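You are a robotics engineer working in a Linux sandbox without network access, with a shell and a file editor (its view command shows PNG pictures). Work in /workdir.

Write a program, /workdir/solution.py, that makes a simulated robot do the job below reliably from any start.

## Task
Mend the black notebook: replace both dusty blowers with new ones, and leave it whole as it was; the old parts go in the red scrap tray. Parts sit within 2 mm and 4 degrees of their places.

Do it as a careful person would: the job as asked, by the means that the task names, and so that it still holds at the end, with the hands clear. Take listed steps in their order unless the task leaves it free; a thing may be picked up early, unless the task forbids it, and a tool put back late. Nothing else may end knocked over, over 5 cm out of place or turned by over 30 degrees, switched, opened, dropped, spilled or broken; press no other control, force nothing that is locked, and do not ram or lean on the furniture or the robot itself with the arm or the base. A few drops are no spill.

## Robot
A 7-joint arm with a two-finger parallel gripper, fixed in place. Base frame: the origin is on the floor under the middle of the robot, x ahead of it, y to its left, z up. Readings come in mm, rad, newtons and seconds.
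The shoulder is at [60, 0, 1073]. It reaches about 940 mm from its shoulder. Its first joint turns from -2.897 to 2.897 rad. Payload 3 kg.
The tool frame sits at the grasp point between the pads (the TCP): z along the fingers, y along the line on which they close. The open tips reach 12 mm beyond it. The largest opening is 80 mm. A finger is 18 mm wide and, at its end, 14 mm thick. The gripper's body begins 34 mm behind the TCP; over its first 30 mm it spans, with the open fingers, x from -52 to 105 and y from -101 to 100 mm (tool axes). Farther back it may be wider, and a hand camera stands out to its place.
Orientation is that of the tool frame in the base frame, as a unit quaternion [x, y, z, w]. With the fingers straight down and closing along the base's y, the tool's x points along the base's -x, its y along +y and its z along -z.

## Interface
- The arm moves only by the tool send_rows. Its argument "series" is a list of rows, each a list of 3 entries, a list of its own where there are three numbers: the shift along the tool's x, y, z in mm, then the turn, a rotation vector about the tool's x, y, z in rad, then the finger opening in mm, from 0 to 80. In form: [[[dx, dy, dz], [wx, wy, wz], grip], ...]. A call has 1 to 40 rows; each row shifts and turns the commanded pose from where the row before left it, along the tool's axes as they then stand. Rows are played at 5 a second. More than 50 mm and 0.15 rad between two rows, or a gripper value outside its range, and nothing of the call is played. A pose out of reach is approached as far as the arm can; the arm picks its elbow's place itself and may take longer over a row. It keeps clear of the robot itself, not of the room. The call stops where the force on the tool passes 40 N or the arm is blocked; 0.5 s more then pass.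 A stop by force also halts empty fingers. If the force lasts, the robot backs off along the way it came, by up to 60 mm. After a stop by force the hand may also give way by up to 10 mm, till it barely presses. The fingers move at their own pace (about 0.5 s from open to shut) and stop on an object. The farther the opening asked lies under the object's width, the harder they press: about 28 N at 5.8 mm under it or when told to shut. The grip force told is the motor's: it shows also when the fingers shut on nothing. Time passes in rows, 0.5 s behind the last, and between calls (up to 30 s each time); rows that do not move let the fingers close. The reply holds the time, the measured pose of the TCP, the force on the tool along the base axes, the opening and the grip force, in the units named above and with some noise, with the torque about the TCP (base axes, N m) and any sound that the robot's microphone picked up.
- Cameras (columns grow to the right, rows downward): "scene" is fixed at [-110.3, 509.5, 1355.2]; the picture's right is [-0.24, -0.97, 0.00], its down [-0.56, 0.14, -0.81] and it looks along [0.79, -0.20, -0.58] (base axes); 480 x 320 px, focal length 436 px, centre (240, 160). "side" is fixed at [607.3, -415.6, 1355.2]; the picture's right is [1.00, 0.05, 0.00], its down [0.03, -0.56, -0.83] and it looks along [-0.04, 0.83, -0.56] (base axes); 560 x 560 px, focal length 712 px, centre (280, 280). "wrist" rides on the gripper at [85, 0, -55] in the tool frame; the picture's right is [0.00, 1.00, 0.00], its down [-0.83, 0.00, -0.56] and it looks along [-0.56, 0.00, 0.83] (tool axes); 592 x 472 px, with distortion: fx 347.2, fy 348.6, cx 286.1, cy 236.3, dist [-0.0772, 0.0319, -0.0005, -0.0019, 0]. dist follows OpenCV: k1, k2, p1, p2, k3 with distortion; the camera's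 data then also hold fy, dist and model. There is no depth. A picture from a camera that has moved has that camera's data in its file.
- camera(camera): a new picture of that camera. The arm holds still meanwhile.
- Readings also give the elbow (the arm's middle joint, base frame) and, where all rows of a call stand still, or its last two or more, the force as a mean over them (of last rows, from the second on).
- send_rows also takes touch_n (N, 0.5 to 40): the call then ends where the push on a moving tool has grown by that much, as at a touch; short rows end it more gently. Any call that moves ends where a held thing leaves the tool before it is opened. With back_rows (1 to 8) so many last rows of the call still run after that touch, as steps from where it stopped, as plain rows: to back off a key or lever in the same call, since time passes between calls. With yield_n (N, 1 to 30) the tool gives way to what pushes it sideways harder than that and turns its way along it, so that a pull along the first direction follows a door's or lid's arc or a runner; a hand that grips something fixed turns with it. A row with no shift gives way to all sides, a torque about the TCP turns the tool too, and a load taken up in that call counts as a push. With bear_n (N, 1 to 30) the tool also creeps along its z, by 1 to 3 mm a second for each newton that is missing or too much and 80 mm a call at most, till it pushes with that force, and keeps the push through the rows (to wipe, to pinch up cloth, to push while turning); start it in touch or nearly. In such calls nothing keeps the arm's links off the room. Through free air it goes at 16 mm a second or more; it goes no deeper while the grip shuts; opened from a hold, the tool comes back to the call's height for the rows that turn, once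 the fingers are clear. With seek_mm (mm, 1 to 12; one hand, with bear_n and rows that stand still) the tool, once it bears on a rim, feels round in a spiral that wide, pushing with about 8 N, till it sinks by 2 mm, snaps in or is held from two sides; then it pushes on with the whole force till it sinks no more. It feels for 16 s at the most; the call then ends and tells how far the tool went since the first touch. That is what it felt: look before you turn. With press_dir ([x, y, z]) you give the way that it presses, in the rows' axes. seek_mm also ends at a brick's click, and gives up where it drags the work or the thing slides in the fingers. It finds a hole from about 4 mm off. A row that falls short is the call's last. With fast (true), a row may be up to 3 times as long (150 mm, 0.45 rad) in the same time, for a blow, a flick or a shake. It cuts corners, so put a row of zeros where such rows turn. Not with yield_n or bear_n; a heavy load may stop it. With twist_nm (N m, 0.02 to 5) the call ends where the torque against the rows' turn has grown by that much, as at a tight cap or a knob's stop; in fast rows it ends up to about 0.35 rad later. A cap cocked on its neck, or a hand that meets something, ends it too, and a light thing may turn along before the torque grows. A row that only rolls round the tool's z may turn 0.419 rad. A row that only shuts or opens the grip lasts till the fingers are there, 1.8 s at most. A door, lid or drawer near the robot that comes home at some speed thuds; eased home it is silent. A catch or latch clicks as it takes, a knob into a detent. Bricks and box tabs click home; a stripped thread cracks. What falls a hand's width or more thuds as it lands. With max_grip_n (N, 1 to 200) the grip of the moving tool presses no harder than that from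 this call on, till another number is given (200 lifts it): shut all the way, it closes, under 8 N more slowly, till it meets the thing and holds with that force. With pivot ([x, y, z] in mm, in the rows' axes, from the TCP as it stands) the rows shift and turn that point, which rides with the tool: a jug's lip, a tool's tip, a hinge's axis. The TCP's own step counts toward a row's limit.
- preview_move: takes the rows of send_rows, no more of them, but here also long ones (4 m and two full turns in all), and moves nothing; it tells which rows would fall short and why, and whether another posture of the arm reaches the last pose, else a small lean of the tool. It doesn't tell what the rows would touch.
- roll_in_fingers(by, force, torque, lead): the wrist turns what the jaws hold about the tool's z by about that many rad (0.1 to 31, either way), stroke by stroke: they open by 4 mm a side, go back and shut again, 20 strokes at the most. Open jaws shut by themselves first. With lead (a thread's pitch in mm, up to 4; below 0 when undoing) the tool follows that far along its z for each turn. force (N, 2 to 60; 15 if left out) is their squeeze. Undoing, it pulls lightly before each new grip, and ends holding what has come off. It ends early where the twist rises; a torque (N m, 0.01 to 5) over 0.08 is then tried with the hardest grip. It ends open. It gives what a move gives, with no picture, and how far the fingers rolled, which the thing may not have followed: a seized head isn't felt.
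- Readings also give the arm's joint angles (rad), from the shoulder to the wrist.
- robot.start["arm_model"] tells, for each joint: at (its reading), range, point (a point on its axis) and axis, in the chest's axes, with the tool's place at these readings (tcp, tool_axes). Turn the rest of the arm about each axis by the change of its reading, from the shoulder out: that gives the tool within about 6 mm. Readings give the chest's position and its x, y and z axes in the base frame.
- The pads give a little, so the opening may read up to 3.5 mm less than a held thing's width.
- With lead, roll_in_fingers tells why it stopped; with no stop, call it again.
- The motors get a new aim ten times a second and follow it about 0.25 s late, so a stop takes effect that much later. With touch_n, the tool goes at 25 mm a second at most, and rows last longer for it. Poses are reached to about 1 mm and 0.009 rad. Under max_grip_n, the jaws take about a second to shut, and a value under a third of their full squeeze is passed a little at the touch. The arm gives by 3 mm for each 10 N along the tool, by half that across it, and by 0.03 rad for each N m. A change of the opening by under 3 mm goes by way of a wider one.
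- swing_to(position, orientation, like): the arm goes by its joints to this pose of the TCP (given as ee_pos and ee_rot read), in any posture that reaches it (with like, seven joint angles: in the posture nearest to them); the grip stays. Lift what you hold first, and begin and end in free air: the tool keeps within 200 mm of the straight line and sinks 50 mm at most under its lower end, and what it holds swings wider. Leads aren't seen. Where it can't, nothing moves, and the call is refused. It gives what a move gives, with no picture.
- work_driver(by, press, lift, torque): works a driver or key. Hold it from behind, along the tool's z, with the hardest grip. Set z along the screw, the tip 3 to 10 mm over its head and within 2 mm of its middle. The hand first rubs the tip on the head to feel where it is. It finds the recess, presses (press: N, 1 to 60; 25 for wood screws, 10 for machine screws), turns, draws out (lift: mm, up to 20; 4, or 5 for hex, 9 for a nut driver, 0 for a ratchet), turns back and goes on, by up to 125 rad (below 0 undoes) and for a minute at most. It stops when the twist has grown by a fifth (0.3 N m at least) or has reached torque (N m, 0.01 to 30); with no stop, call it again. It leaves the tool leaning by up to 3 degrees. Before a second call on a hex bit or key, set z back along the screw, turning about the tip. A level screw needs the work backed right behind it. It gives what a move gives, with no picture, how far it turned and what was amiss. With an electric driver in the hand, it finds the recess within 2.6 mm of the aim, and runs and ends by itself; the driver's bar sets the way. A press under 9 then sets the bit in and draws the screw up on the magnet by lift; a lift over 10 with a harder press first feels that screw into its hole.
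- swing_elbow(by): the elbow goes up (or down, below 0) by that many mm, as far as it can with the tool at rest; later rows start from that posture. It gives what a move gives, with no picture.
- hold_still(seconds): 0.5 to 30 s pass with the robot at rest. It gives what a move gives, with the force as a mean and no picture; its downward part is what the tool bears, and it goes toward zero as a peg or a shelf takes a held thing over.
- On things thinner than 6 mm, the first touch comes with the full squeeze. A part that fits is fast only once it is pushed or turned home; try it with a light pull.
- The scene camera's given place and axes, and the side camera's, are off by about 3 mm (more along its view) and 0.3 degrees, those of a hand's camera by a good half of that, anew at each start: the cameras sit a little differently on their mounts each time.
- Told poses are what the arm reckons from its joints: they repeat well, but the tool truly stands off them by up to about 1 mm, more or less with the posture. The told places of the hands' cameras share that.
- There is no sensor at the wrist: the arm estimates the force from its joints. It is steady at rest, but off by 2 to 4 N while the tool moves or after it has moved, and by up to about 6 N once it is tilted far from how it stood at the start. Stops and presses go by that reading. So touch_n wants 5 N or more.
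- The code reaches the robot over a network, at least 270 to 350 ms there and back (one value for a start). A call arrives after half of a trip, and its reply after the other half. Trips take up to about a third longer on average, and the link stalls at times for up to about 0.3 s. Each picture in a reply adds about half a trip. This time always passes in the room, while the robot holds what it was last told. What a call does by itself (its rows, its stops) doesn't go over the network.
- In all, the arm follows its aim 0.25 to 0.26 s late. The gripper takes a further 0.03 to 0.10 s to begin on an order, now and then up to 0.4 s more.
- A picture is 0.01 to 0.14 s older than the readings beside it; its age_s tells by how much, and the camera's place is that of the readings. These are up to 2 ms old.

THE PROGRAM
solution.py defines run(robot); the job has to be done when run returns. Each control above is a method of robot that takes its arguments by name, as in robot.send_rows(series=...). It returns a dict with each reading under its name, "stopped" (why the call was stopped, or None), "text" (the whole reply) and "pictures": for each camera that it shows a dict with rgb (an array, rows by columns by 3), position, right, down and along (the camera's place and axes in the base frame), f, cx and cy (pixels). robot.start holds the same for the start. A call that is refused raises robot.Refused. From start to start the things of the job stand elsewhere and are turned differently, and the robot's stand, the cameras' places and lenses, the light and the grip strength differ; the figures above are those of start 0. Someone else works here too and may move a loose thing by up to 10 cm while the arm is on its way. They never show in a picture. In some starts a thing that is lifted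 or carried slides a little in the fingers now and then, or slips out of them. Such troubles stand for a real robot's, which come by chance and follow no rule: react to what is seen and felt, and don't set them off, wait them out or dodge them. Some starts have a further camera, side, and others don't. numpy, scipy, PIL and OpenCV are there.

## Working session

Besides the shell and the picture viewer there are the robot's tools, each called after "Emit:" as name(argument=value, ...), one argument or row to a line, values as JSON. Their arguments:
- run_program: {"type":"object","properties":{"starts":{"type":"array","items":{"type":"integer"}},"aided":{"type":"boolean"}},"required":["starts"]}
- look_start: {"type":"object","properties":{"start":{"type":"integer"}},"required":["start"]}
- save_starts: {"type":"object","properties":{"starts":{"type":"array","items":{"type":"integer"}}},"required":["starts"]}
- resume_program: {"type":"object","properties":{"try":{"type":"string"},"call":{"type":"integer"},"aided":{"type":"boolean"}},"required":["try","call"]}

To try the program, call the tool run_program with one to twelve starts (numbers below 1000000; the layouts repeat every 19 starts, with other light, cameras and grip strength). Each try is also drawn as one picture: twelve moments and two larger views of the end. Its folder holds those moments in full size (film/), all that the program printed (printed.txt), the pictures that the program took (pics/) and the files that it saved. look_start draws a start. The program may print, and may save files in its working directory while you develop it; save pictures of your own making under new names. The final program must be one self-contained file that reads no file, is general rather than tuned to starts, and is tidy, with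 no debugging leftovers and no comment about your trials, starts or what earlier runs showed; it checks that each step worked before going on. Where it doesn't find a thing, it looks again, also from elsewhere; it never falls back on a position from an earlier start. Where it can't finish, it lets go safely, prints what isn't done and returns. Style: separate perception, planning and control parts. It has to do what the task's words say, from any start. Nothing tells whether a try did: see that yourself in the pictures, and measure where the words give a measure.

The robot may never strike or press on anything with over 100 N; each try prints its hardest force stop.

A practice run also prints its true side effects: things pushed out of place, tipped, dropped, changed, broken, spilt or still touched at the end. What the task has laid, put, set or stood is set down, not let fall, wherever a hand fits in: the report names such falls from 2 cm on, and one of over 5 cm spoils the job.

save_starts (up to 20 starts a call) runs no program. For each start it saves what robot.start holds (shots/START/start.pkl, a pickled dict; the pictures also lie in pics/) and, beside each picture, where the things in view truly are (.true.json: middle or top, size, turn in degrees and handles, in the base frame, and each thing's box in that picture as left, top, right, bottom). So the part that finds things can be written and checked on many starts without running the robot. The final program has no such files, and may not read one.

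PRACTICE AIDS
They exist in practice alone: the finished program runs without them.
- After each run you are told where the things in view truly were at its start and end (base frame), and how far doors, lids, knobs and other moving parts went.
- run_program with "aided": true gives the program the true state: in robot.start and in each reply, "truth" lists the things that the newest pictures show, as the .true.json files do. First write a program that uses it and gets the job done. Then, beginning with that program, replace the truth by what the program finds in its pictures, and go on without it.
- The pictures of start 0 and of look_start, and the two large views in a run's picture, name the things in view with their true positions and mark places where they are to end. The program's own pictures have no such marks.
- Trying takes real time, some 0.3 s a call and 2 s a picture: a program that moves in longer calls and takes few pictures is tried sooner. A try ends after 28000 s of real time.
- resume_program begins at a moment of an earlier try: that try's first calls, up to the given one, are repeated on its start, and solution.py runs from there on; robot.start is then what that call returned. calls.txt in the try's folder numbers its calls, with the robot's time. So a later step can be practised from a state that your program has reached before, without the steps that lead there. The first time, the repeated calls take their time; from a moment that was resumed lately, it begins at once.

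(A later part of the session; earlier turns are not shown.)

View /tmp/a.png

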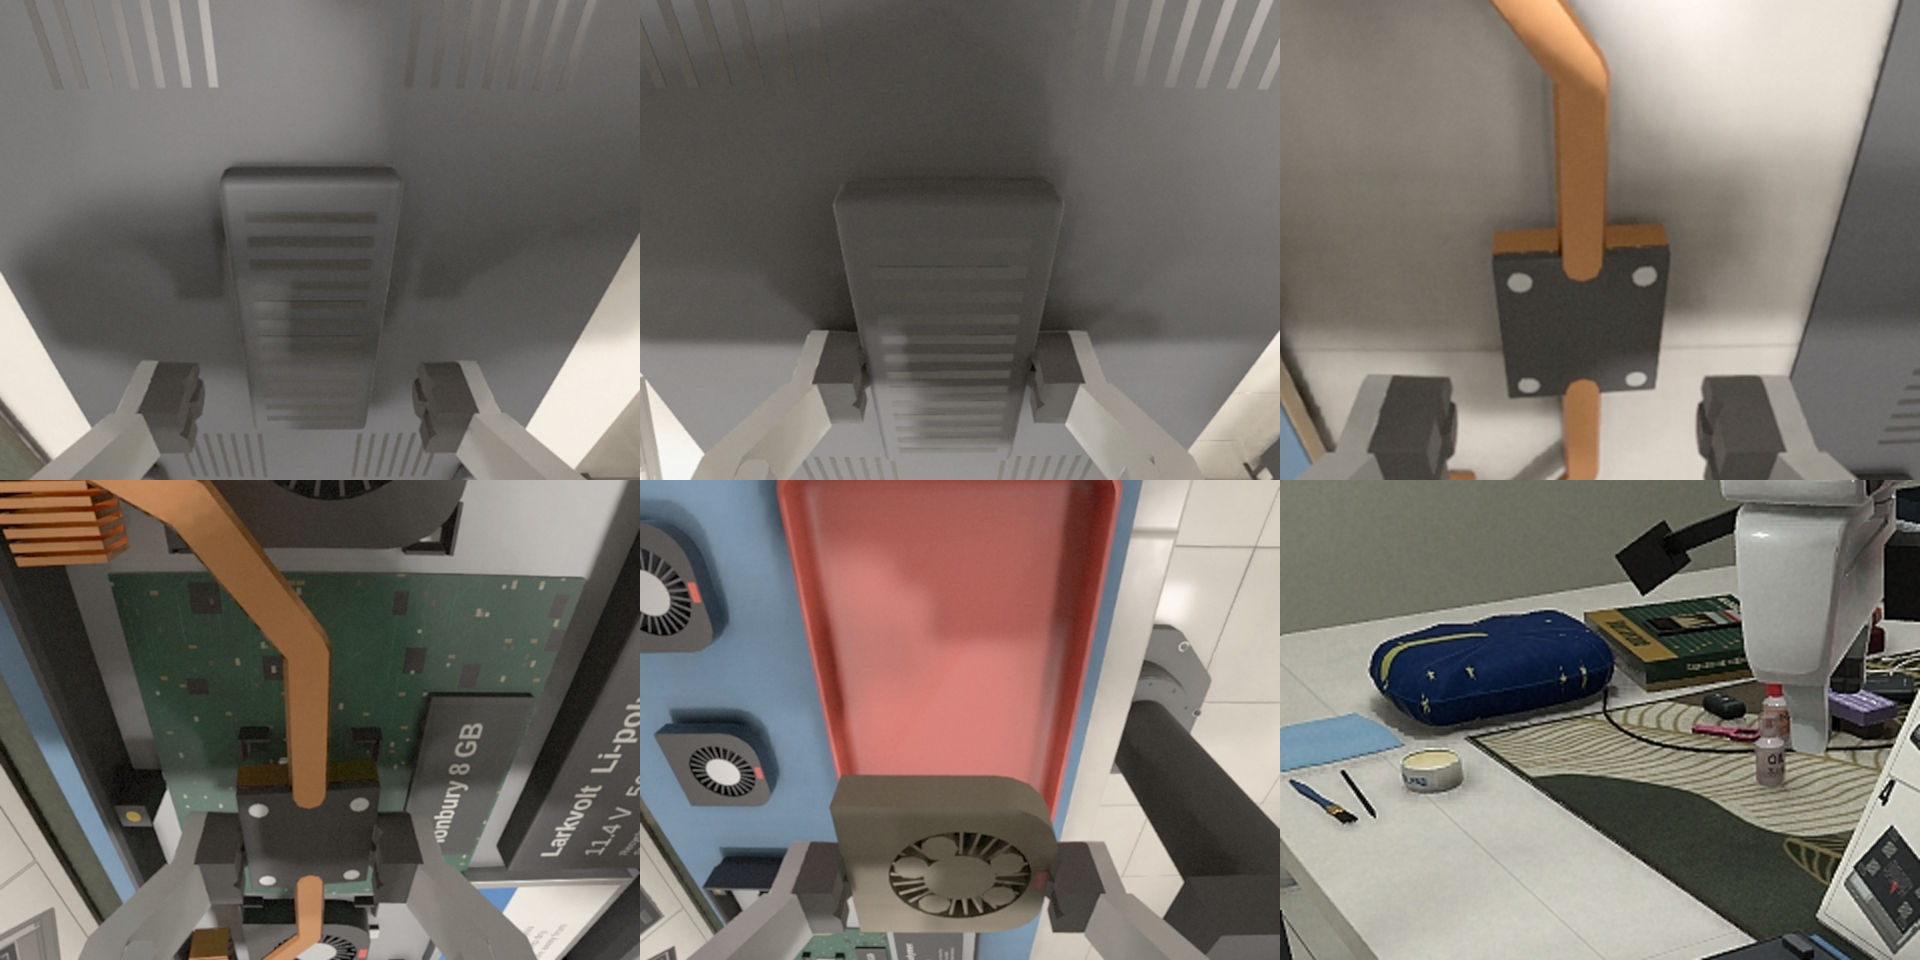

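```bash
cd /workdir && ls -la . dev runs && cat dev/core.py
```

```text
.:
total 40
drwxr-xr-x  7 agent agent 4096 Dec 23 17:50 .
drwxr-xr-x 22 root  root  4096 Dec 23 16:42 ..
drwxr-xr-x  2 agent agent 4096 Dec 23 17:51 dev
drwxr-xr-x  2 agent agent 4096 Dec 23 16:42 pics
drwxr-xr-x 14 agent agent 4096 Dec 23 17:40 runs
drwxr-xr-x 21 agent agent 4096 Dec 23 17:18 shots
-rw-r--r--  1 agent agent 6347 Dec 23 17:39 solution.py
drwxr-xr-x  3 agent agent 4096 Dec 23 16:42 start0

dev:
total 80
drwxr-xr-x 2 agent agent  4096 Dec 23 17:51 .
drwxr-xr-x 7 agent agent  4096 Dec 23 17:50 ..
-rw-r--r-- 1 agent agent  2399 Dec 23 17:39 base.py
-rw-r--r-- 1 agent agent 14302 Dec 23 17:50 core.py
-rw-r--r-- 1 agent agent   770 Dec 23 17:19 e1.py
-rw-r--r-- 1 agent agent  1038 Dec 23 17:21 e2.py
-rw-r--r-- 1 agent agent  2036 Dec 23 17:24 e3.py
-rw-r--r-- 1 agent agent  1080 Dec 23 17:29 e4.py
-rw-r--r-- 1 agent agent   957 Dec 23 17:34 e5.py
-rw-r--r-- 1 agent agent  1194 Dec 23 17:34 e6.py
-rw-r--r-- 1 agent agent  3948 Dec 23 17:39 e7.py
-rw-r--r-- 1 agent agent  2549 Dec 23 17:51 lab.py
-rw-r--r-- 1 agent agent   737 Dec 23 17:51 m1.py
-rw-r--r-- 1 agent agent   847 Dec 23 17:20 mont.py
-rw-r--r-- 1 agent agent  4245 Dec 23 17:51 shapes.py
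-rw-r--r-- 1 agent agent  2619 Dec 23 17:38 vis.py

runs:
total 56
drwxr-xr-x 14 agent agent 4096 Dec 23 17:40 .
drwxr-xr-x  7 agent agent 4096 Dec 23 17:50 ..
drwxr-xr-x  4 agent agent 4096 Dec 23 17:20 002_start4
drwxr-xr-x  4 agent agent 4096 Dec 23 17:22 003_start4
drwxr-xr-x  4 agent agent 4096 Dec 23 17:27 004_start4
drwxr-xr-x  4 agent agent 4096 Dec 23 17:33 005_start4
drwxr-xr-x  4 agent agent 4096 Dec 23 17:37 006_start4
drwxr-xr-x  4 agent agent 4096 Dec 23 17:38 007_start4
drwxr-xr-x  4 agent agent 4096 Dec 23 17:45 008_start0
drwxr-xr-x  4 agent agent 4096 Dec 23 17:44 008_start10
drwxr-xr-x  4 agent agent 4096 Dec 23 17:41 008_start2
drwxr-xr-x  4 agent agent 4096 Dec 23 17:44 008_start3
drwxr-xr-x  4 agent agent 4096 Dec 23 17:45 008_start5
drwxr-xr-x  4 agent agent 4096 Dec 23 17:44 008_start8
import cv2
import numpy as np
from scipy import fft
from scipy.spatial.transform import Rotation

# ======================================================================
# Geometry
# ======================================================================


def pose(at=(0, 0, 0), turn=(0, 0, 0)):
    """A 4x4 pose from a position (mm) and a rotation vector (rad)."""
    T = np.eye(4)
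    T[:3, :3] = Rotation.from_rotvec(turn).as_matrix()
    T[:3, 3] = at
    return T


def level(x, y, z, yaw=0.0):
    return pose((x, y, z), (0, 0, yaw))


def inverse(T):
    out = np.eye(4)
    out[:3, :3] = T[:3, :3].T
    out[:3, 3] = -T[:3, :3].T @ T[:3, 3]
    return out


def apply(T, points):
    return np.asarray(points, float) @ T[:3, :3].T + T[:3, 3]


def turn_of(T):
    return Rotation.from_matrix(T[:3, :3]).as_rotvec()


def offset(A, B):
    """B as seen from A: three shifts and three turns."""
    D = inverse(A) @ B
    return np.r_[D[:3, 3], turn_of(D)]


def yaw_of(T):
    return np.arctan2(T[1, 0], T[0, 0])


def tilt_of(T):
    return np.arccos(min(1.0, abs(T[2, 2])))


def wrap(angle):
    return (angle + np.pi) % (2 * np.pi) - np.pi


def box(x, y, z):
    """An axis-parallel box from three (low, high) spans."""
    return np.sort(np.array([x, y, z], float), axis=1).T


def rectangle(x, y):
    return [(x[0], y[0]), (x[1], y[0]), (x[1], y[1]), (x[0], y[1]), (x[0], y[0])]


def arc(x, y, radius, start=0.0, end=2 * np.pi, pieces=24):
    angles = np.linspace(start, end, pieces + 1)
    return list(zip(x + radius * np.cos(angles), y + radius * np.sin(angles)))


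class Shape:
    """What a rigid thing looks like: points on its edges, and boxes for its bulk."""

    def __init__(self, solids, spacing):
        self.solids = np.array(solids)
        self.spacing = spacing
        self.points = np.zeros((0, 3))
        self.tangents = np.zeros((0, 3))
        self.signs = np.zeros(0)
        self.tags = []  # DEV

    def edge(self, path, z, sign=0, margin=1.0, tag=''):
        """Adds a level edge; sign is 1 where its left is the brighter side, -1 the darker."""
        for k, (a, b) in enumerate(zip(path[:-1], path[1:])):
            a, b = np.r_[a, z], np.r_[b, z]
            length = np.linalg.norm(b - a)
            count = max(1, int(round((length - 2 * margin) / self.spacing)))
            along = margin + (np.arange(count) + 0.5) / count * (length - 2 * margin)
            tangent = (b - a) / length
            self.points = np.vstack([self.points, a + along[:, None] * tangent])
            self.tangents = np.vstack([self.tangents, np.tile(tangent, (count, 1))])
            self.signs = np.r_[self.signs, np.full(count, sign)]
            self.tags += [tag + ('.%d' % k if len(path) < 7 else '')] * count  # DEV
        return self


# ======================================================================
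# Perception: pictures
# ======================================================================


def finger_solids(opening):
    """The two fingers as boxes in the tool frame."""
    steps = [((-11, 11), (-1, 15), (-10, 13)), ((-11, 11), (3, 21), (-22, -4)),
             ((-12, 12), (0, 28), (-50, -16))]
    return np.array([box(x, side * (opening / 2 + np.array(y)), z)
                     for x, y, z in steps for side in (-1, 1)])


def behind(eye, points, T, solids):
    """Which points the boxes of a thing at pose T hide from the eye."""
    back = inverse(T)
    start = apply(back, points)
    ray = apply(back, eye) - start
    ray[np.abs(ray) < 1e-9] = 1e-9
    low = (solids[None, :, 0] + 0.2 - start[:, None]) / ray[:, None]
    high = (solids[None, :, 1] - 0.2 - start[:, None]) / ray[:, None]
    enter = np.minimum(low, high).max(axis=2)
    leave = np.maximum(low, high).min(axis=2)
    skin = 1.0 / np.linalg.norm(ray, axis=1)[:, None]
    return ((leave > np.maximum(enter, skin)) & (enter < 1)).any(axis=1)


class View:
    """One picture with its camera. All wrist views share one correction of the mount."""

    def __init__(self, picture, mount=None, tool=None, opening=80.0):
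        self.rgb = cv2.GaussianBlur(picture["rgb"].astype(np.float32), (0, 0), 0.7)
        self.focal = np.array([picture["f"], picture.get("fy", picture["f"])])
        self.centre = np.array([picture["cx"], picture["cy"]]) - 0.5
        self.dist = np.array(picture.get("dist", np.zeros(5)), float)
        axes = np.column_stack([picture["right"], picture["down"], picture["along"]])
        self.told = pose(picture["position"], Rotation.from_matrix(axes).as_rotvec())
        self.mount = np.eye(4) if mount is None else mount
        self.tool = tool
        self.screens = [] if tool is None else [(tool, finger_solids(opening))]
        slope = np.linalg.norm(self.rgb[:, 2:] - self.rgb[:, :-2], axis=2) / 2
        self.noise = max(0.5, float(np.percentile(slope, 35)))

    @property
    def camera(self):
        return self.told @ self.mount

    def project(self, points):
        """Pixels of base-frame points, and whether each falls inside the picture."""
        local = apply(inverse(self.camera), points)
        depth = np.maximum(local[..., 2], 1.0)
        x, y = np.clip(local[..., 0] / depth, -3, 3), np.clip(local[..., 1] / depth, -3, 3)
        k1, k2, p1, p2, k3 = self.dist
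        r2 = x * x + y * y
        gain = 1 + r2 * (k1 + r2 * (k2 + r2 * k3))
        bent = np.stack([x * gain + 2 * p1 * x * y + p2 * (r2 + 2 * x * x),
                         y * gain + p1 * (r2 + 2 * y * y) + 2 * p2 * x * y], axis=-1)
        pixels = bent * self.focal + self.centre
        inside = (pixels > 3).all(-1) & (pixels < np.array(self.rgb.shape[1::-1]) - 4).all(-1)
        return pixels, inside & (local[..., 2] > 20)

    def sample(self, pixels):
        pixels = pixels.astype(np.float32)
        return cv2.remap(self.rgb, pixels[..., 0], pixels[..., 1], cv2.INTER_LINEAR,
                         borderMode=cv2.BORDER_REPLICATE)

    def sees(self, points, screens=()):
        seen = self.project(points)[1]
        for T, solids in [*self.screens, *screens]:
            seen[seen] = ~behind(self.camera[:3, 3], points[seen], T, solids)
        return seen

    def colour(self, T, spots):
        """The median colour at some spots of a thing, or None where they are hidden."""
        points = apply(T, spots)
        seen = self.sees(points)
        if seen.mean() < 0.3:
            return None
        return np.median(self.sample(self.project(points[seen])[0][None])[0], axis=0)

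    def from_above(self, frame, half, cell):
        """The picture laid onto the plane of a frame, and the mask of what is in view."""
        xs, ys = (np.arange(-round(h / cell), round(h / cell) + 1) * cell for h in half)
        grid = np.stack([*np.meshgrid(xs, ys), np.zeros((len(ys), len(xs)))], axis=-1)
        points = apply(frame, grid)
        pixels, seen = self.project(points)
        coarse = self.sees(points[::4, ::4].reshape(-1, 3)).reshape(points[::4, ::4].shape[:2])
        seen &= np.kron(coarse, np.ones((4, 4), bool))[:len(ys), :len(xs)]
        across, along = np.gradient(pixels, axis=1) / 4, np.gradient(pixels, axis=0) / 4
        image = sum(self.sample(pixels + i * across + j * along)
                    for i in (-1, 1) for j in (-1, 1)) / 4
        return image, seen


# ======================================================================
# Perception: fitting a shape to the edges in pictures
# ======================================================================


def match_edges(view, shape, T, reach, screens=()):
    """For each visible edge point: its index, its normal in the picture, the way (px)
    along that normal to the picture's edge, and how clear that edge is (0 to 1)."""
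    points = apply(T, shape.points)
    index = np.flatnonzero(view.sees(points, [(T, shape.solids), *screens]))
    if len(index) == 0:
        return index, np.zeros((0, 2)), np.zeros(0), np.zeros(0)
    points, tangents = points[index], shape.tangents[index] @ T[:3, :3].T
    pixels = view.project(points)[0]
    along = view.project(points + 0.1 * tangents)[0] - pixels
    along /= np.linalg.norm(along, axis=1)[:, None] + 1e-12
    normal = np.stack([along[:, 1], -along[:, 0]], axis=1)
    steps = np.arange(-reach - 1.5, reach + 1.6, 0.5)
    line = pixels[:, None] + steps[None, :, None] * normal[:, None]
    strips = [view.sample(line + k * along[:, None]) for k in (-2.0, -1.0, 0.0, 1.0, 2.0)]
    profile = sum(strips) / len(strips)
    slope = (profile[:, 4:] - profile[:, :-4]) / 2
    skew = np.linalg.norm(strips[-1] - strips[0], axis=2)[:, 2:-2] / 4
    strength = np.linalg.norm(slope, axis=2)
    steps = steps[2:-2]
    here, before, after = strength[:, 1:-1], strength[:, :-2], strength[:, 2:]
    peak = (here >= before) & (here > after) & (skew[:, 1:-1] < 0.6 * here)
    peak &= shape.signs[index, None] * slope[:, 1:-1].sum(axis=2) >= 0
    clear = peak * here ** 2 / (here ** 2 + (1.5 * view.noise) ** 2)
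    merit = clear * here ** 0.3 * np.exp(-0.5 * (steps[1:-1] / (0.7 * reach)) ** 2)
    rows, best = np.arange(len(index)), merit.argmax(axis=1)
    a, b, c = before[rows, best], here[rows, best], after[rows, best]
    way = steps[1:-1][best] + np.clip(0.25 * (c - a) / np.maximum(2 * b - a - c, 1e-6), -0.3, 0.3)
    return index, normal, way, clear[rows, best]


def edge_slopes(view, shape, T, index, normal):
    """How each edge point moves along its normal with the thing's pose and the camera's."""
    own = shape.points[index]
    to_camera = inverse(view.camera) @ T
    local = apply(to_camera, own)
    push = normal * view.focal / local[:, 2:]
    push = np.column_stack([push, -(push * local[:, :2]).sum(axis=1) / local[:, 2]])
    own_push = push @ to_camera[:3, :3]
    return (np.hstack([own_push, np.cross(own, own_push)]),
            -np.hstack([push, np.cross(local, push)]))


def agreement(view, shape, T, screens=()):
    """The share of the visible edge points that lie on an edge, and the share visible."""
    index, _, way, clear = match_edges(view, shape, T, 2.0, screens)
    if len(index) < 15:
        return 0.0, 0.0
    return float(np.mean(clear * np.exp(-0.5 * way ** 2))), len(index) / len(shape.points)


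FREE = np.array([30, 30, 10, 0.3, 0.3, 0.3])
LEVEL = np.array([30, 30, 0.02, 1e-4, 1e-4, 0.3])
MOUNT_SPREAD = np.array([2, 2, 4, 0.004, 0.004, 0.004])


def fit(views, shape, T, spread=FREE, reach=6.0, screens=(), calibrate=False):
    """Moves a pose, within its spread, till the shape's edges lie on those in the views.
    With calibrate, the camera's place on its mount is adjusted along with it."""
    start, mount = T, views[0].mount
    size = 12 if calibrate else 6
    firm = 1 / np.r_[spread, MOUNT_SPREAD][:size] ** 2
    for span in (reach, reach, (reach + 2) / 2, (reach + 2) / 2, 2.0, 2.0, 2.0):
        slopes, ways, clears = [], [], []
        for view in views:
            index, normal, way, clear = match_edges(view, shape, T, round(2 * span) / 2, screens)
            slopes.append(np.hstack(edge_slopes(view, shape, T, index, normal))[:, :size])
            ways.append(way)
            clears.append(clear)
        slopes, ways, clears = np.vstack(slopes), np.concatenate(ways), np.concatenate(clears)
        gone = np.r_[offset(start, T), offset(np.eye(4), mount)][:size]
        step = np.zeros(size)
        for width in (span, span / 2, span / 3, span / 4):
            weight = clears / (1 + ((ways - slopes @ step) / width) ** 2) ** 2
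            step = np.linalg.solve(slopes.T @ (weight[:, None] * slopes) + np.diag(firm),
                                   slopes.T @ (weight * ways) - firm * gone)
        T = T @ pose(step[:3], step[3:6])
        if calibrate:
            mount[:] = mount @ pose(step[6:9], step[9:])
    return T


def edge_field(view, frame, half, cell):
    """Edge directions on a plane, as complex numbers of twice their angle."""
    image, seen = view.from_above(frame, half, cell)
    slope = (cv2.Sobel(image, cv2.CV_32F, 1, 0) + 1j * cv2.Sobel(image, cv2.CV_32F, 0, 1)) / 8
    energy = cv2.GaussianBlur((np.abs(slope) ** 2).sum(axis=2), (0, 0), 1.0)
    field = (slope ** 2).sum(axis=2) / (energy + (1.5 * view.noise) ** 2)
    field *= cv2.erode(seen.astype(np.uint8), np.ones((3, 3), np.uint8))
    return cv2.GaussianBlur(field.real, (0, 0), 0.7) + 1j * cv2.GaussianBlur(field.imag, (0, 0), 0.7)


def sweep(view, shape, frame, span, yaws, cell, count=3):
    """The likeliest poses of a shape that lies on the plane of a frame, within span of it."""
    radius = np.linalg.norm(shape.points[:, :2], axis=1).max()
    half = np.array(span, float) + radius + 2 * cell
    layers = np.round(shape.points[:, 2] / (2 * cell))
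    spectra = {}
    for layer in np.unique(layers):
        height = shape.points[layers == layer, 2].mean()
        field = edge_field(view, frame @ level(0, 0, height), half, cell)
        size = [fft.next_fast_len(n) for n in field.shape]
        spectra[layer] = fft.fft2(field.astype(np.complex64), size)
    rim = int(np.ceil(radius / cell)) + 1
    inner = np.s_[rim:field.shape[0] - rim, rim:field.shape[1] - rim]
    scores = []
    for yaw in yaws:
        spin = np.exp(1j * yaw)
        spots = (shape.points[:, 0] + 1j * shape.points[:, 1]) * spin / cell
        normals = -((shape.tangents[:, 0] + 1j * shape.tangents[:, 1]) * spin) ** 2
        total = 0
        for layer, spectrum in spectra.items():
            stencil, own = np.zeros(size, np.complex64), layers == layer
            np.add.at(stencil, (np.round(spots[own].imag).astype(int),
                                np.round(spots[own].real).astype(int)), normals[own])
            total = total + spectrum * np.conj(fft.fft2(stencil))
        scores.append(fft.ifft2(total).real[inner] / len(spots))
    scores, found = np.array(scores), []
    middle, near = (np.array(scores.shape[1:]) - 1) / 2, max(2, int(4 / cell))
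    for _ in range(count):
        k, row, column = np.unravel_index(scores.argmax(), scores.shape)
        found.append((scores[k, row, column],
                      frame @ level((column - middle[1]) * cell, (row - middle[0]) * cell, 0, yaws[k])))
        scores[np.abs(wrap(np.array(yaws) - yaws[k])) < 0.6,
               max(0, row - near):row + near + 1, max(0, column - near):column + near + 1] = -1
    return found
```

```bash
cd /workdir && cat dev/shapes.py dev/lab.py dev/m1.py dev/base.py dev/e7.py
```

```text
# ======================================================================
# The parts. Each frame lies on the part's top; x runs along the notebook
# and y toward its hinges.
# ======================================================================


def cover_shape():
    shape = Shape([box((-141.5, 141.5), (-96.5, 96.5), (-3, 0)),
                   box((-49, 49), (-21, 21), (0, 9.5))], spacing=3.0)
    shape.edge(rectangle((-141.5, 141.5), (-96.5, 96.5)), 0, tag='out')
    shape.edge(rectangle((-50, 50), (-22, 22)), 0, margin=4, tag='ridge0')
    shape.edge(rectangle((-49.3, 49.3), (-21.3, 21.3)), 9.3, margin=4, tag='ridge')
    for x in np.arange(-42, 43, 7):
        shape.edge(rectangle((x - 1.5, x + 1.5), (-16, 16)), 10, tag='stripe%d'%np.sign(x))
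    for sx in (-1, 1):
        for sy in (-1, 1):
            for y in np.arange(22, 59, 6):
                shape.edge(rectangle((sx * 70, sx * 110), (sy * (y - 1), sy * (y + 1))), 0, margin=0.9, tag='vent%d'%(y>40))
            shape.edge(rectangle((sx * 96, sx * 128), (sy * 72, sy * 84)), 10, margin=3, tag='foot')
    return shape


def case_solids():
    return [box((-145, 145), (-100, 100), (-28, -18)),
            box((-145, 145), (97, 100), (-18, 0)), box((-145, 145), (-100, -97), (-18, 0)),
            box((142, 145), (-100, 100), (-18, 0)), box((-145, -142), (-100, 100), (-18, 0)),
            box((-129.5, -48), (-83, -16), (-18, -10)), box((-34.5, 125.5), (-83, -25), (-18, -9))]


def case_shape():
    shape = Shape(case_solids(), spacing=2.5)
    shape.edge(rectangle((-145, 145), (-100, 100)), 0, sign=-1, tag='rim')
    shape.edge(rectangle((-142, 142), (-97, 97)), 0, sign=1, margin=12, tag='rimin')
    shape.edge([(64, -17), (64, 89), (-64, 89), (-64, -12)], -16.5, tag='pcb')
    shape.edge(rectangle((-129.5, -48), (-83, -16)), -10, sign=1, tag='ssd')
    shape.edge(rectangle((-126.3, -51.3), (-37.3, -20)), -10, sign=-1, tag='band')
    shape.edge(rectangle((-34.5, 125.5), (-83, -25)), -9, tag='bat')
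    shape.edge(rectangle((-33.5, 33.5), (-15, 14)), -13.5, tag='ram')
    for sx in (-1, 1):
        shape.edge(rectangle((sx * 98 - 4, sx * 98 + 4), (9, 14)), -15, tag='plug%d'%sx)
    for x, y in ((137, 92), (-137, 92), (137, -92), (-137, -92), (0, 92), (-41, -92), (-137, -4), (137, -11)):
        shape.edge(rectangle((x-2.2,x+2.2),(y-2.2,y+2.2)), -3, sign=1, margin=1.9, tag='boss%d_%d'%(x,y))
    return shape


def blower_shape():
    shape = Shape([box((-27, 27), (-10, 27), (-11, 0)), box((-10, 10), (-27, 0), (-11, 0)),
                   box((-22, 22), (-22, 0), (-11, 0))], spacing=1.5)
    for z in (0, -11):
        shape.edge([(27, -10), (27, 27), (-27, 27), (-27, -10)], z, tag='out%d'%z)
        shape.edge([(-10, -27), (10, -27)], z, tag='flat%d'%z)
        shape.edge(arc(-10, -10, 17, np.pi, 1.5 * np.pi, 12), z, margin=0, tag='corner%d'%z)
        shape.edge(arc(10, -10, 17, 1.5 * np.pi, 2 * np.pi, 12), z, margin=0, tag='corner%d'%z)
    for k in range(4):
        shape.edge(arc(0, -3, 18.4, (k-.5)*np.pi/2,(k+.5)*np.pi/2, pieces=16), 0, sign=-1, margin=0, tag='intake%d'%k)
        shape.edge(arc(0, -3, 9.4, (k-.5)*np.pi/2,(k+.5)*np.pi/2, pieces=8), 0, sign=1, margin=0, tag='hub%d'%k)
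    shape.edge(rectangle((-4, 4), (-26, -23)), 0, margin=0.5, tag='mark')
    return shape


def pipe_shape():
    shape = Shape([box((-21, 21), (-17, 17), (-10, 0))], spacing=1.5)
    shape.edge([(21, 6), (21, 17), (-21, 17), (-21, 6)], 0, sign=-1, tag='plateA')
    shape.edge([(-21, -6), (-21, -17), (21, -17), (21, -6)], 0, sign=-1, tag='plateB')
    for sx in (-1, 1):
        for sy in (-1, 1):
            for k in range(4):
                a=arc(0,0,2.4,(k-.5)*np.pi/2,(k+.5)*np.pi/2, pieces=6)[::2]
                shape.edge([(sx*(15.5+x),sy*(12+y)) for x,y in a], 0, margin=0, tag='screw%d'%k)
        shape.edge([(sx*x,y) for x,y in [(22,-4.5),(57,-4.5),(82,13),(96,34),(121,34)]], 0, margin=2, tag='front')
        shape.edge([(sx*x,y) for x,y in [(22,4.5),(54,4.5),(76,19),(91,43),(121,43)]], 0, margin=2, tag='back')
        shape.edge([(sx*x,y) for x,y in [(88,43),(72,43),(72,30),(82,30)]], -3, margin=1, tag='fins')
    return shape


COVER, CASE, BLOWER, PIPE = cover_shape(), case_shape(), blower_shape(), pipe_shape()
import sys,glob,pickle,os,time
D=os.path.dirname(os.path.abspath(__file__))
exec(open(D+'/core.py').read()); exec(open(D+'/shapes.py').read())
np.set_printoptions(suppress=True,linewidth=200,precision=2)
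def load(f,mount,cam='wrist'):
    r=pickle.load(open(glob.glob(f)[0],'rb'))
    if cam!='wrist': v=View(r['pictures'][cam])
    else:
        # tool from camera where the reply lacks it
        T=pose(r['ee_pos'],Rotation.from_quat(r['ee_rot']).as_rotvec())
        v=View(r['pictures'][cam],mount,T,r['grip_width'])
    v.rep=r; v.name=glob.glob(f)[0]; return v
def overlay(v,items,s=2,gamma=.6):
    im=(255*(np.clip(v.rgb,0,255)/255)**gamma).astype(np.uint8)[:,:,::-1]
    im=cv2.resize(im,None,fx=s,fy=s,interpolation=cv2.INTER_CUBIC)
    for shape,T in items:
        idx,n,way,clear=match_edges(v,shape,T,2.0)
        if len(idx)==0: continue
        px=v.project(apply(T,shape.points[idx]))[0]
        for p,w,c in zip(px,way,clear):
            cv2.circle(im,tuple(np.round(((p+.5)*s-.5)*16).astype(int)),16,(0,255,0) if c>.4 and abs(w)<.8 else (0,0,255),-1,cv2.LINE_AA,4)
    return im
def tile(ims,cols,out='/tmp/a.png'):
    h=max(i.shape[0] for i in ims); w=max(i.shape[1] for i in ims)
    ims=[np.pad(i,((0,h-i.shape[0]),(0,w-i.shape[1]),(0,0))) for i in ims]
    while len(ims)%cols: ims.append(np.zeros_like(ims[0]))
    cv2.imwrite(out,np.vstack([np.hstack(ims[r:r+cols]) for r in range(0,len(ims),cols)]))
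def tpose(rep,name,dz,near=None,dy=0):
    c=[t for t in rep['truth'] if t['name']==name]
    if not c: return None
    t=min(c,key=lambda t:0 if near is None else np.linalg.norm(np.array(t['centre'])[:2]-near[:2]))
    return level(*t['centre'],np.radians(t['yaw']))@level(0,dy,dz)
def tagfit(shape,obs,reach=3.0):
    tags=np.array(shape.tags); rows={}
    for v,T,scr in obs:
        idx,n,way,clear=match_edges(v,shape,T,reach,scr)
        if len(idx)==0: continue
        J=edge_slopes(v,shape,T,idx,n)[0][:,:3]
        left=np.cross([0,0,1],shape.tangents[idx])
        if getattr(shape,'outward',False): pass
        A=np.c_[(J*left).sum(1),J[:,2]]
        for t in set(tags[idx]):
            m=tags[idx]==t; rows.setdefault(t,[]).append(np.c_[A[m],way[m],clear[m]])
    for t in sorted(rows):
        M=np.vstack(rows[t]); A,b,c=M[:,:2],M[:,2],M[:,3]; x=np.zeros(2)
        for w in (3,2,1,.7,.7):
            W=c/(1+((b-A@x)/w)**2)**2; x=np.linalg.solve(A.T@(W[:,None]*A)+np.diag([.01,3]),A.T@(W*b))
        print('%s L%+.2f z%+.2f q%.2f'%(t,x[0],x[1],np.mean(c*np.exp(-.5*(b-A@x)**2))),end=' | ')
    print()
from lab import *
m=np.eye(4); R='runs/003_start4/'
vs=[load(R+n+'.pkl',m) for n in 'ghijklmn']
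T=level(180,545,762)
for i in range(3): T=fit(vs,CASE,T,LEVEL,8,calibrate=True)
print(T[:3,3],offset(np.eye(4),m)*[1,1,1,1e3,1e3,1e3],[round(agreement(v,CASE,T)[0],2) for v in vs])
ims=[]
for k in (0,5):
    B=[fit(vs,BLOWER,level(180+sx*98,587,755),FREE,6) for sx in (-1,1)]; P=fit(vs,PIPE,level(180,587,757.5),FREE,6)
    ims.append(overlay(vs[k],[(CASE,T),(PIPE,P)]+[(BLOWER,b) for b in B],1.6))
print(B[0][:3,3],B[1][:3,3],P[:3,3])
v=[load('runs/002_start4/%s.pkl'%n,m) for n in 'efg']; C=fit(v,COVER,level(180,545,762),FREE,4); print(C[:3,3])
ims+= [overlay(v[0],[(COVER,C)],1.6),overlay(load(R+'b.pkl',m),[(COVER,C)],1.6)]
tile(ims,2)
import numpy as np, cv2, pickle
from scipy.spatial.transform import Rotation as Rot
np.set_printoptions(suppress=True,linewidth=200)
def down(yaw, pitch=0.0):
    x=np.array([np.cos(yaw),np.sin(yaw),0.]); z=np.array([0,0,-1.])
    return np.column_stack([x,np.cross(z,x),z])@Rot.from_euler('y',pitch).as_matrix()
def heard(rep): return [l for l in rep['text'].split('\n') if 'heard' in l]
class Arm:
    def __init__(s,robot):
        s.r=robot; s.take(robot.start); s.grip=robot.start['grip_width'] if robot.start['gripper_force']<3 else 0; s.cp=s.p.copy(); s.cR=s.R.copy()
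        s.grip=min(s.grip,80)
    def take(s,rep):
        s.rep=rep; s.p=np.array(rep['ee_pos'],float); s.R=Rot.from_quat(rep['ee_rot']).as_matrix()
        return rep
    def err(s):
        return '%s %s'%(np.round(s.p-s.cp,1),np.round(1000*Rot.from_matrix(s.R@s.cR.T).as_rotvec()))
    def go(s,p,R=None,step=40,grip=None,say=True,still=0,**k):
        R=s.cR if R is None else R; p=np.array(p,float)
        if grip is not None: s.grip=grip
        rv=Rot.from_matrix(s.cR.T@R).as_rotvec(); d=p-s.cp
        n=int(max(1,np.ceil(np.linalg.norm(d)/step),np.ceil(np.linalg.norm(rv)/0.13)))
        rows=[];Rc=s.cR
        for i in range(n):
            rows.append([(Rc.T@d/n).tolist(),(rv/n).tolist(),s.grip]); Rc=Rc@Rot.from_rotvec(rv/n).as_matrix()
        rows+=[[[0,0,0],[0,0,0],s.grip]]*still
        rep=s.take(s.r.send_rows(series=rows,**k))
        if rep['stopped'] or np.linalg.norm(s.p-p)>8:
            if np.linalg.norm(d)>0:
                t=np.clip((s.p-s.cp)@d/(d@d),0,1); s.cp=s.cp+t*d; s.cR=s.cR@Rot.from_rotvec(rv*t).as_matrix()
        else: s.cp=p; s.cR=R
        if say: print('go',np.round(p,1),'->',s.p,s.err(),str(rep['stopped'])[:12],rep['contact_force'],rep['grip_width'],rep['gripper_force'],*heard(rep))
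        return rep
    def setgrip(s,g,n=4,**k):
        s.grip=g
        rep=s.take(s.r.send_rows(series=[[[0,0,0],[0,0,0],g]]*n,**k)); print('grip',rep['grip_width'],rep['gripper_force'],rep.get('mean force'),s.p,s.err(),*heard(rep)); return rep
    def look(s,name,cam='wrist'):
        rep=s.r.camera(camera=cam)
        pickle.dump(rep,open(name+'.pkl','wb'))
        return rep
    def T(s,names,cam='wrist'):
        for t in s.r.camera(camera=cam)['truth']:
            if t['name'] in names: print('  T',t['name'],t.get('centre'),t.get('yaw'),t.get('tilt'),t.get('foot_top_z'))
NAMES=['new blower','dusty blower','bottom cover','heat pipe','red scrap tray','black notebook','blue work board']
def run(robot):
    a=Arm(robot)
    def head(R): return np.arctan2(R[1,0],R[0,0])
    def unwrap(h,p):
        az=np.arctan2(p[1],p[0]-60); return az+.785+(h-az-.785)%(2*np.pi)
    def go(p,h=None,**k):
        p=np.array(p,float); h0=unwrap(head(a.cR),a.cp); h1=h0 if h is None else unwrap(h,p)
        k.setdefault('say',False)
        if abs(h1-h0)>2: a.go((a.cp+p)/2,down((h0+h1)/2),**k)
        rep=a.go(p,down(h1),**k)
        if not rep['stopped'] and np.linalg.norm(a.p-p)>6: print('SHORT',p,a.p)
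        if heard(rep) and not k['say']: print('   ',*heard(rep))
        if rep['stopped'] and 'as much as was asked' not in rep['stopped']: print('STOP',rep['stopped'])
        return rep
    cnt=[0]; last={}
    def look(tag,cam='wrist'):
        cnt[0]+=1
        rep=a.look('%02d_%s'%(cnt[0],tag),cam)
        s='; '.join('%s %s %d/%d'%(t['name'][:3],np.round(rz(-yaw)@(np.array(t['centre'])-O)).astype(int),t['yaw']-np.degrees(yaw),t['tilt']) for t in rep['truth'] if t['name'] in NAMES)
        print('L',cnt[0],tag,np.round(rz(-yaw)@(a.p-O),1),a.rep['grip_width'],s)
        return rep['truth']
    rz=lambda t:Rot.from_euler('z',t).as_matrix()
    t=[t for t in robot.start['truth'] if t['name']=='bottom cover'][0]
    O=np.array(t['centre'])*[1,1,0]; yaw=np.radians(t['yaw'])
    W=lambda x,y,z:O+rz(yaw)@[x,y,z]
    def find(tr,name,near):
        c=[t for t in tr if t['name']==name]
        t=min(c,key=lambda t:np.linalg.norm(np.array(t['centre'])[:2]-near[:2]))
        return np.array(t['centre']),np.radians(t['yaw'])
    def pick(name,near,h,off,up,opening,zlook,carry=800):
        go([near[0],near[1],zlook],h,grip=opening)
        for i in range(3):
            c,y=find(look('see_'+name[:3]),name,near)
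            p=c+rz(y)@[0,off,up]; hh=y
            if np.linalg.norm(p[:2]-a.cp[:2])<8: break
            go([p[0],p[1],zlook],hh); near=p
        go(p+[0,0,22],hh); look('close_'+name[:3])
        go(p,hh,touch_n=7,step=8); a.setgrip(0); look('grip_'+name[:3])
        go(a.cp+[0,0,8],step=2); go([a.cp[0],a.cp[1],carry],step=15); look('lift_'+name[:3])
    def put(name,p,h,opening,press=0,zlook=830):
        go([p[0],p[1],a.cp[2]],h,step=30); look('carried_'+name[:3]); go(p+[0,0,12]); look('over_'+name[:3])
        go(p-[0,0,8],touch_n=7,step=3,say=True)
        if press:
            z=a.cp.copy(); a.go(z-[0,0,3.5],step=1,still=2); a.go(z,step=2,say=False)
        a.setgrip(opening); go([a.cp[0],a.cp[1],zlook],step=20); look('put_'+name[:3])
    S=yaw-np.pi/2
    go(W(60,-20,980),S); look('over')
    go(W(-400,-30,980),S); look('table')
    go(W(0,-20,900),S); look('nbS')
    pick('bottom cover',W(0,0,0),yaw,0,10,60,880)
    put('bottom cover',W(-440,-45,736),yaw,60,zlook=880)
    go(W(0,0,880),S,grip=80); look('inS'); go(W(-20,10,870),yaw); look('inH')
    pick('heat pipe',W(0,42,0),yaw,-14,11,46,840)
    go(W(-245,-45,800),yaw)
    put('heat pipe',W(-245,-45,737),S,46,zlook=850)
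    for sx in (-1,1):
        pick('dusty blower',W(98*sx,42,0),yaw,0,11,63,810)
        go(W(290,-75,860),yaw); c,y=find(look('tray'),'red scrap tray',W(290,-75,0))
        put('dusty blower',c+rz(y)@[45*sx*np.sign(np.cos(y-yaw)),0,9],yaw,63)
    for sx in (-1,1):
        near=W(290+50*sx,60,0)
        if np.hypot(near[0]-60,near[1])>785: continue
        pick('new blower',near,yaw,0,12,66,810)
        c,y=find(look('nb','scene') if 0 else robot.camera(camera='wrist')['truth']+[dict(name='black notebook',centre=W(0,3,0)+[0,0,0],yaw=np.degrees(yaw))],'black notebook',W(0,3,0))
        put('new blower',W(98*sx,42,761),yaw,63,1,810)
    pick('heat pipe',W(-235,-45,0),S,-14,11,46,840)
    go(a.cp,yaw)
    put('heat pipe',W(0,42,762),yaw,46,1,840)
    pick('bottom cover',W(-440,-45,0),yaw,0,10,60,880)
    put('bottom cover',W(0,0,775),yaw,60,1,880)
    go(W(60,-20,980),S,grip=80); look('end')
```

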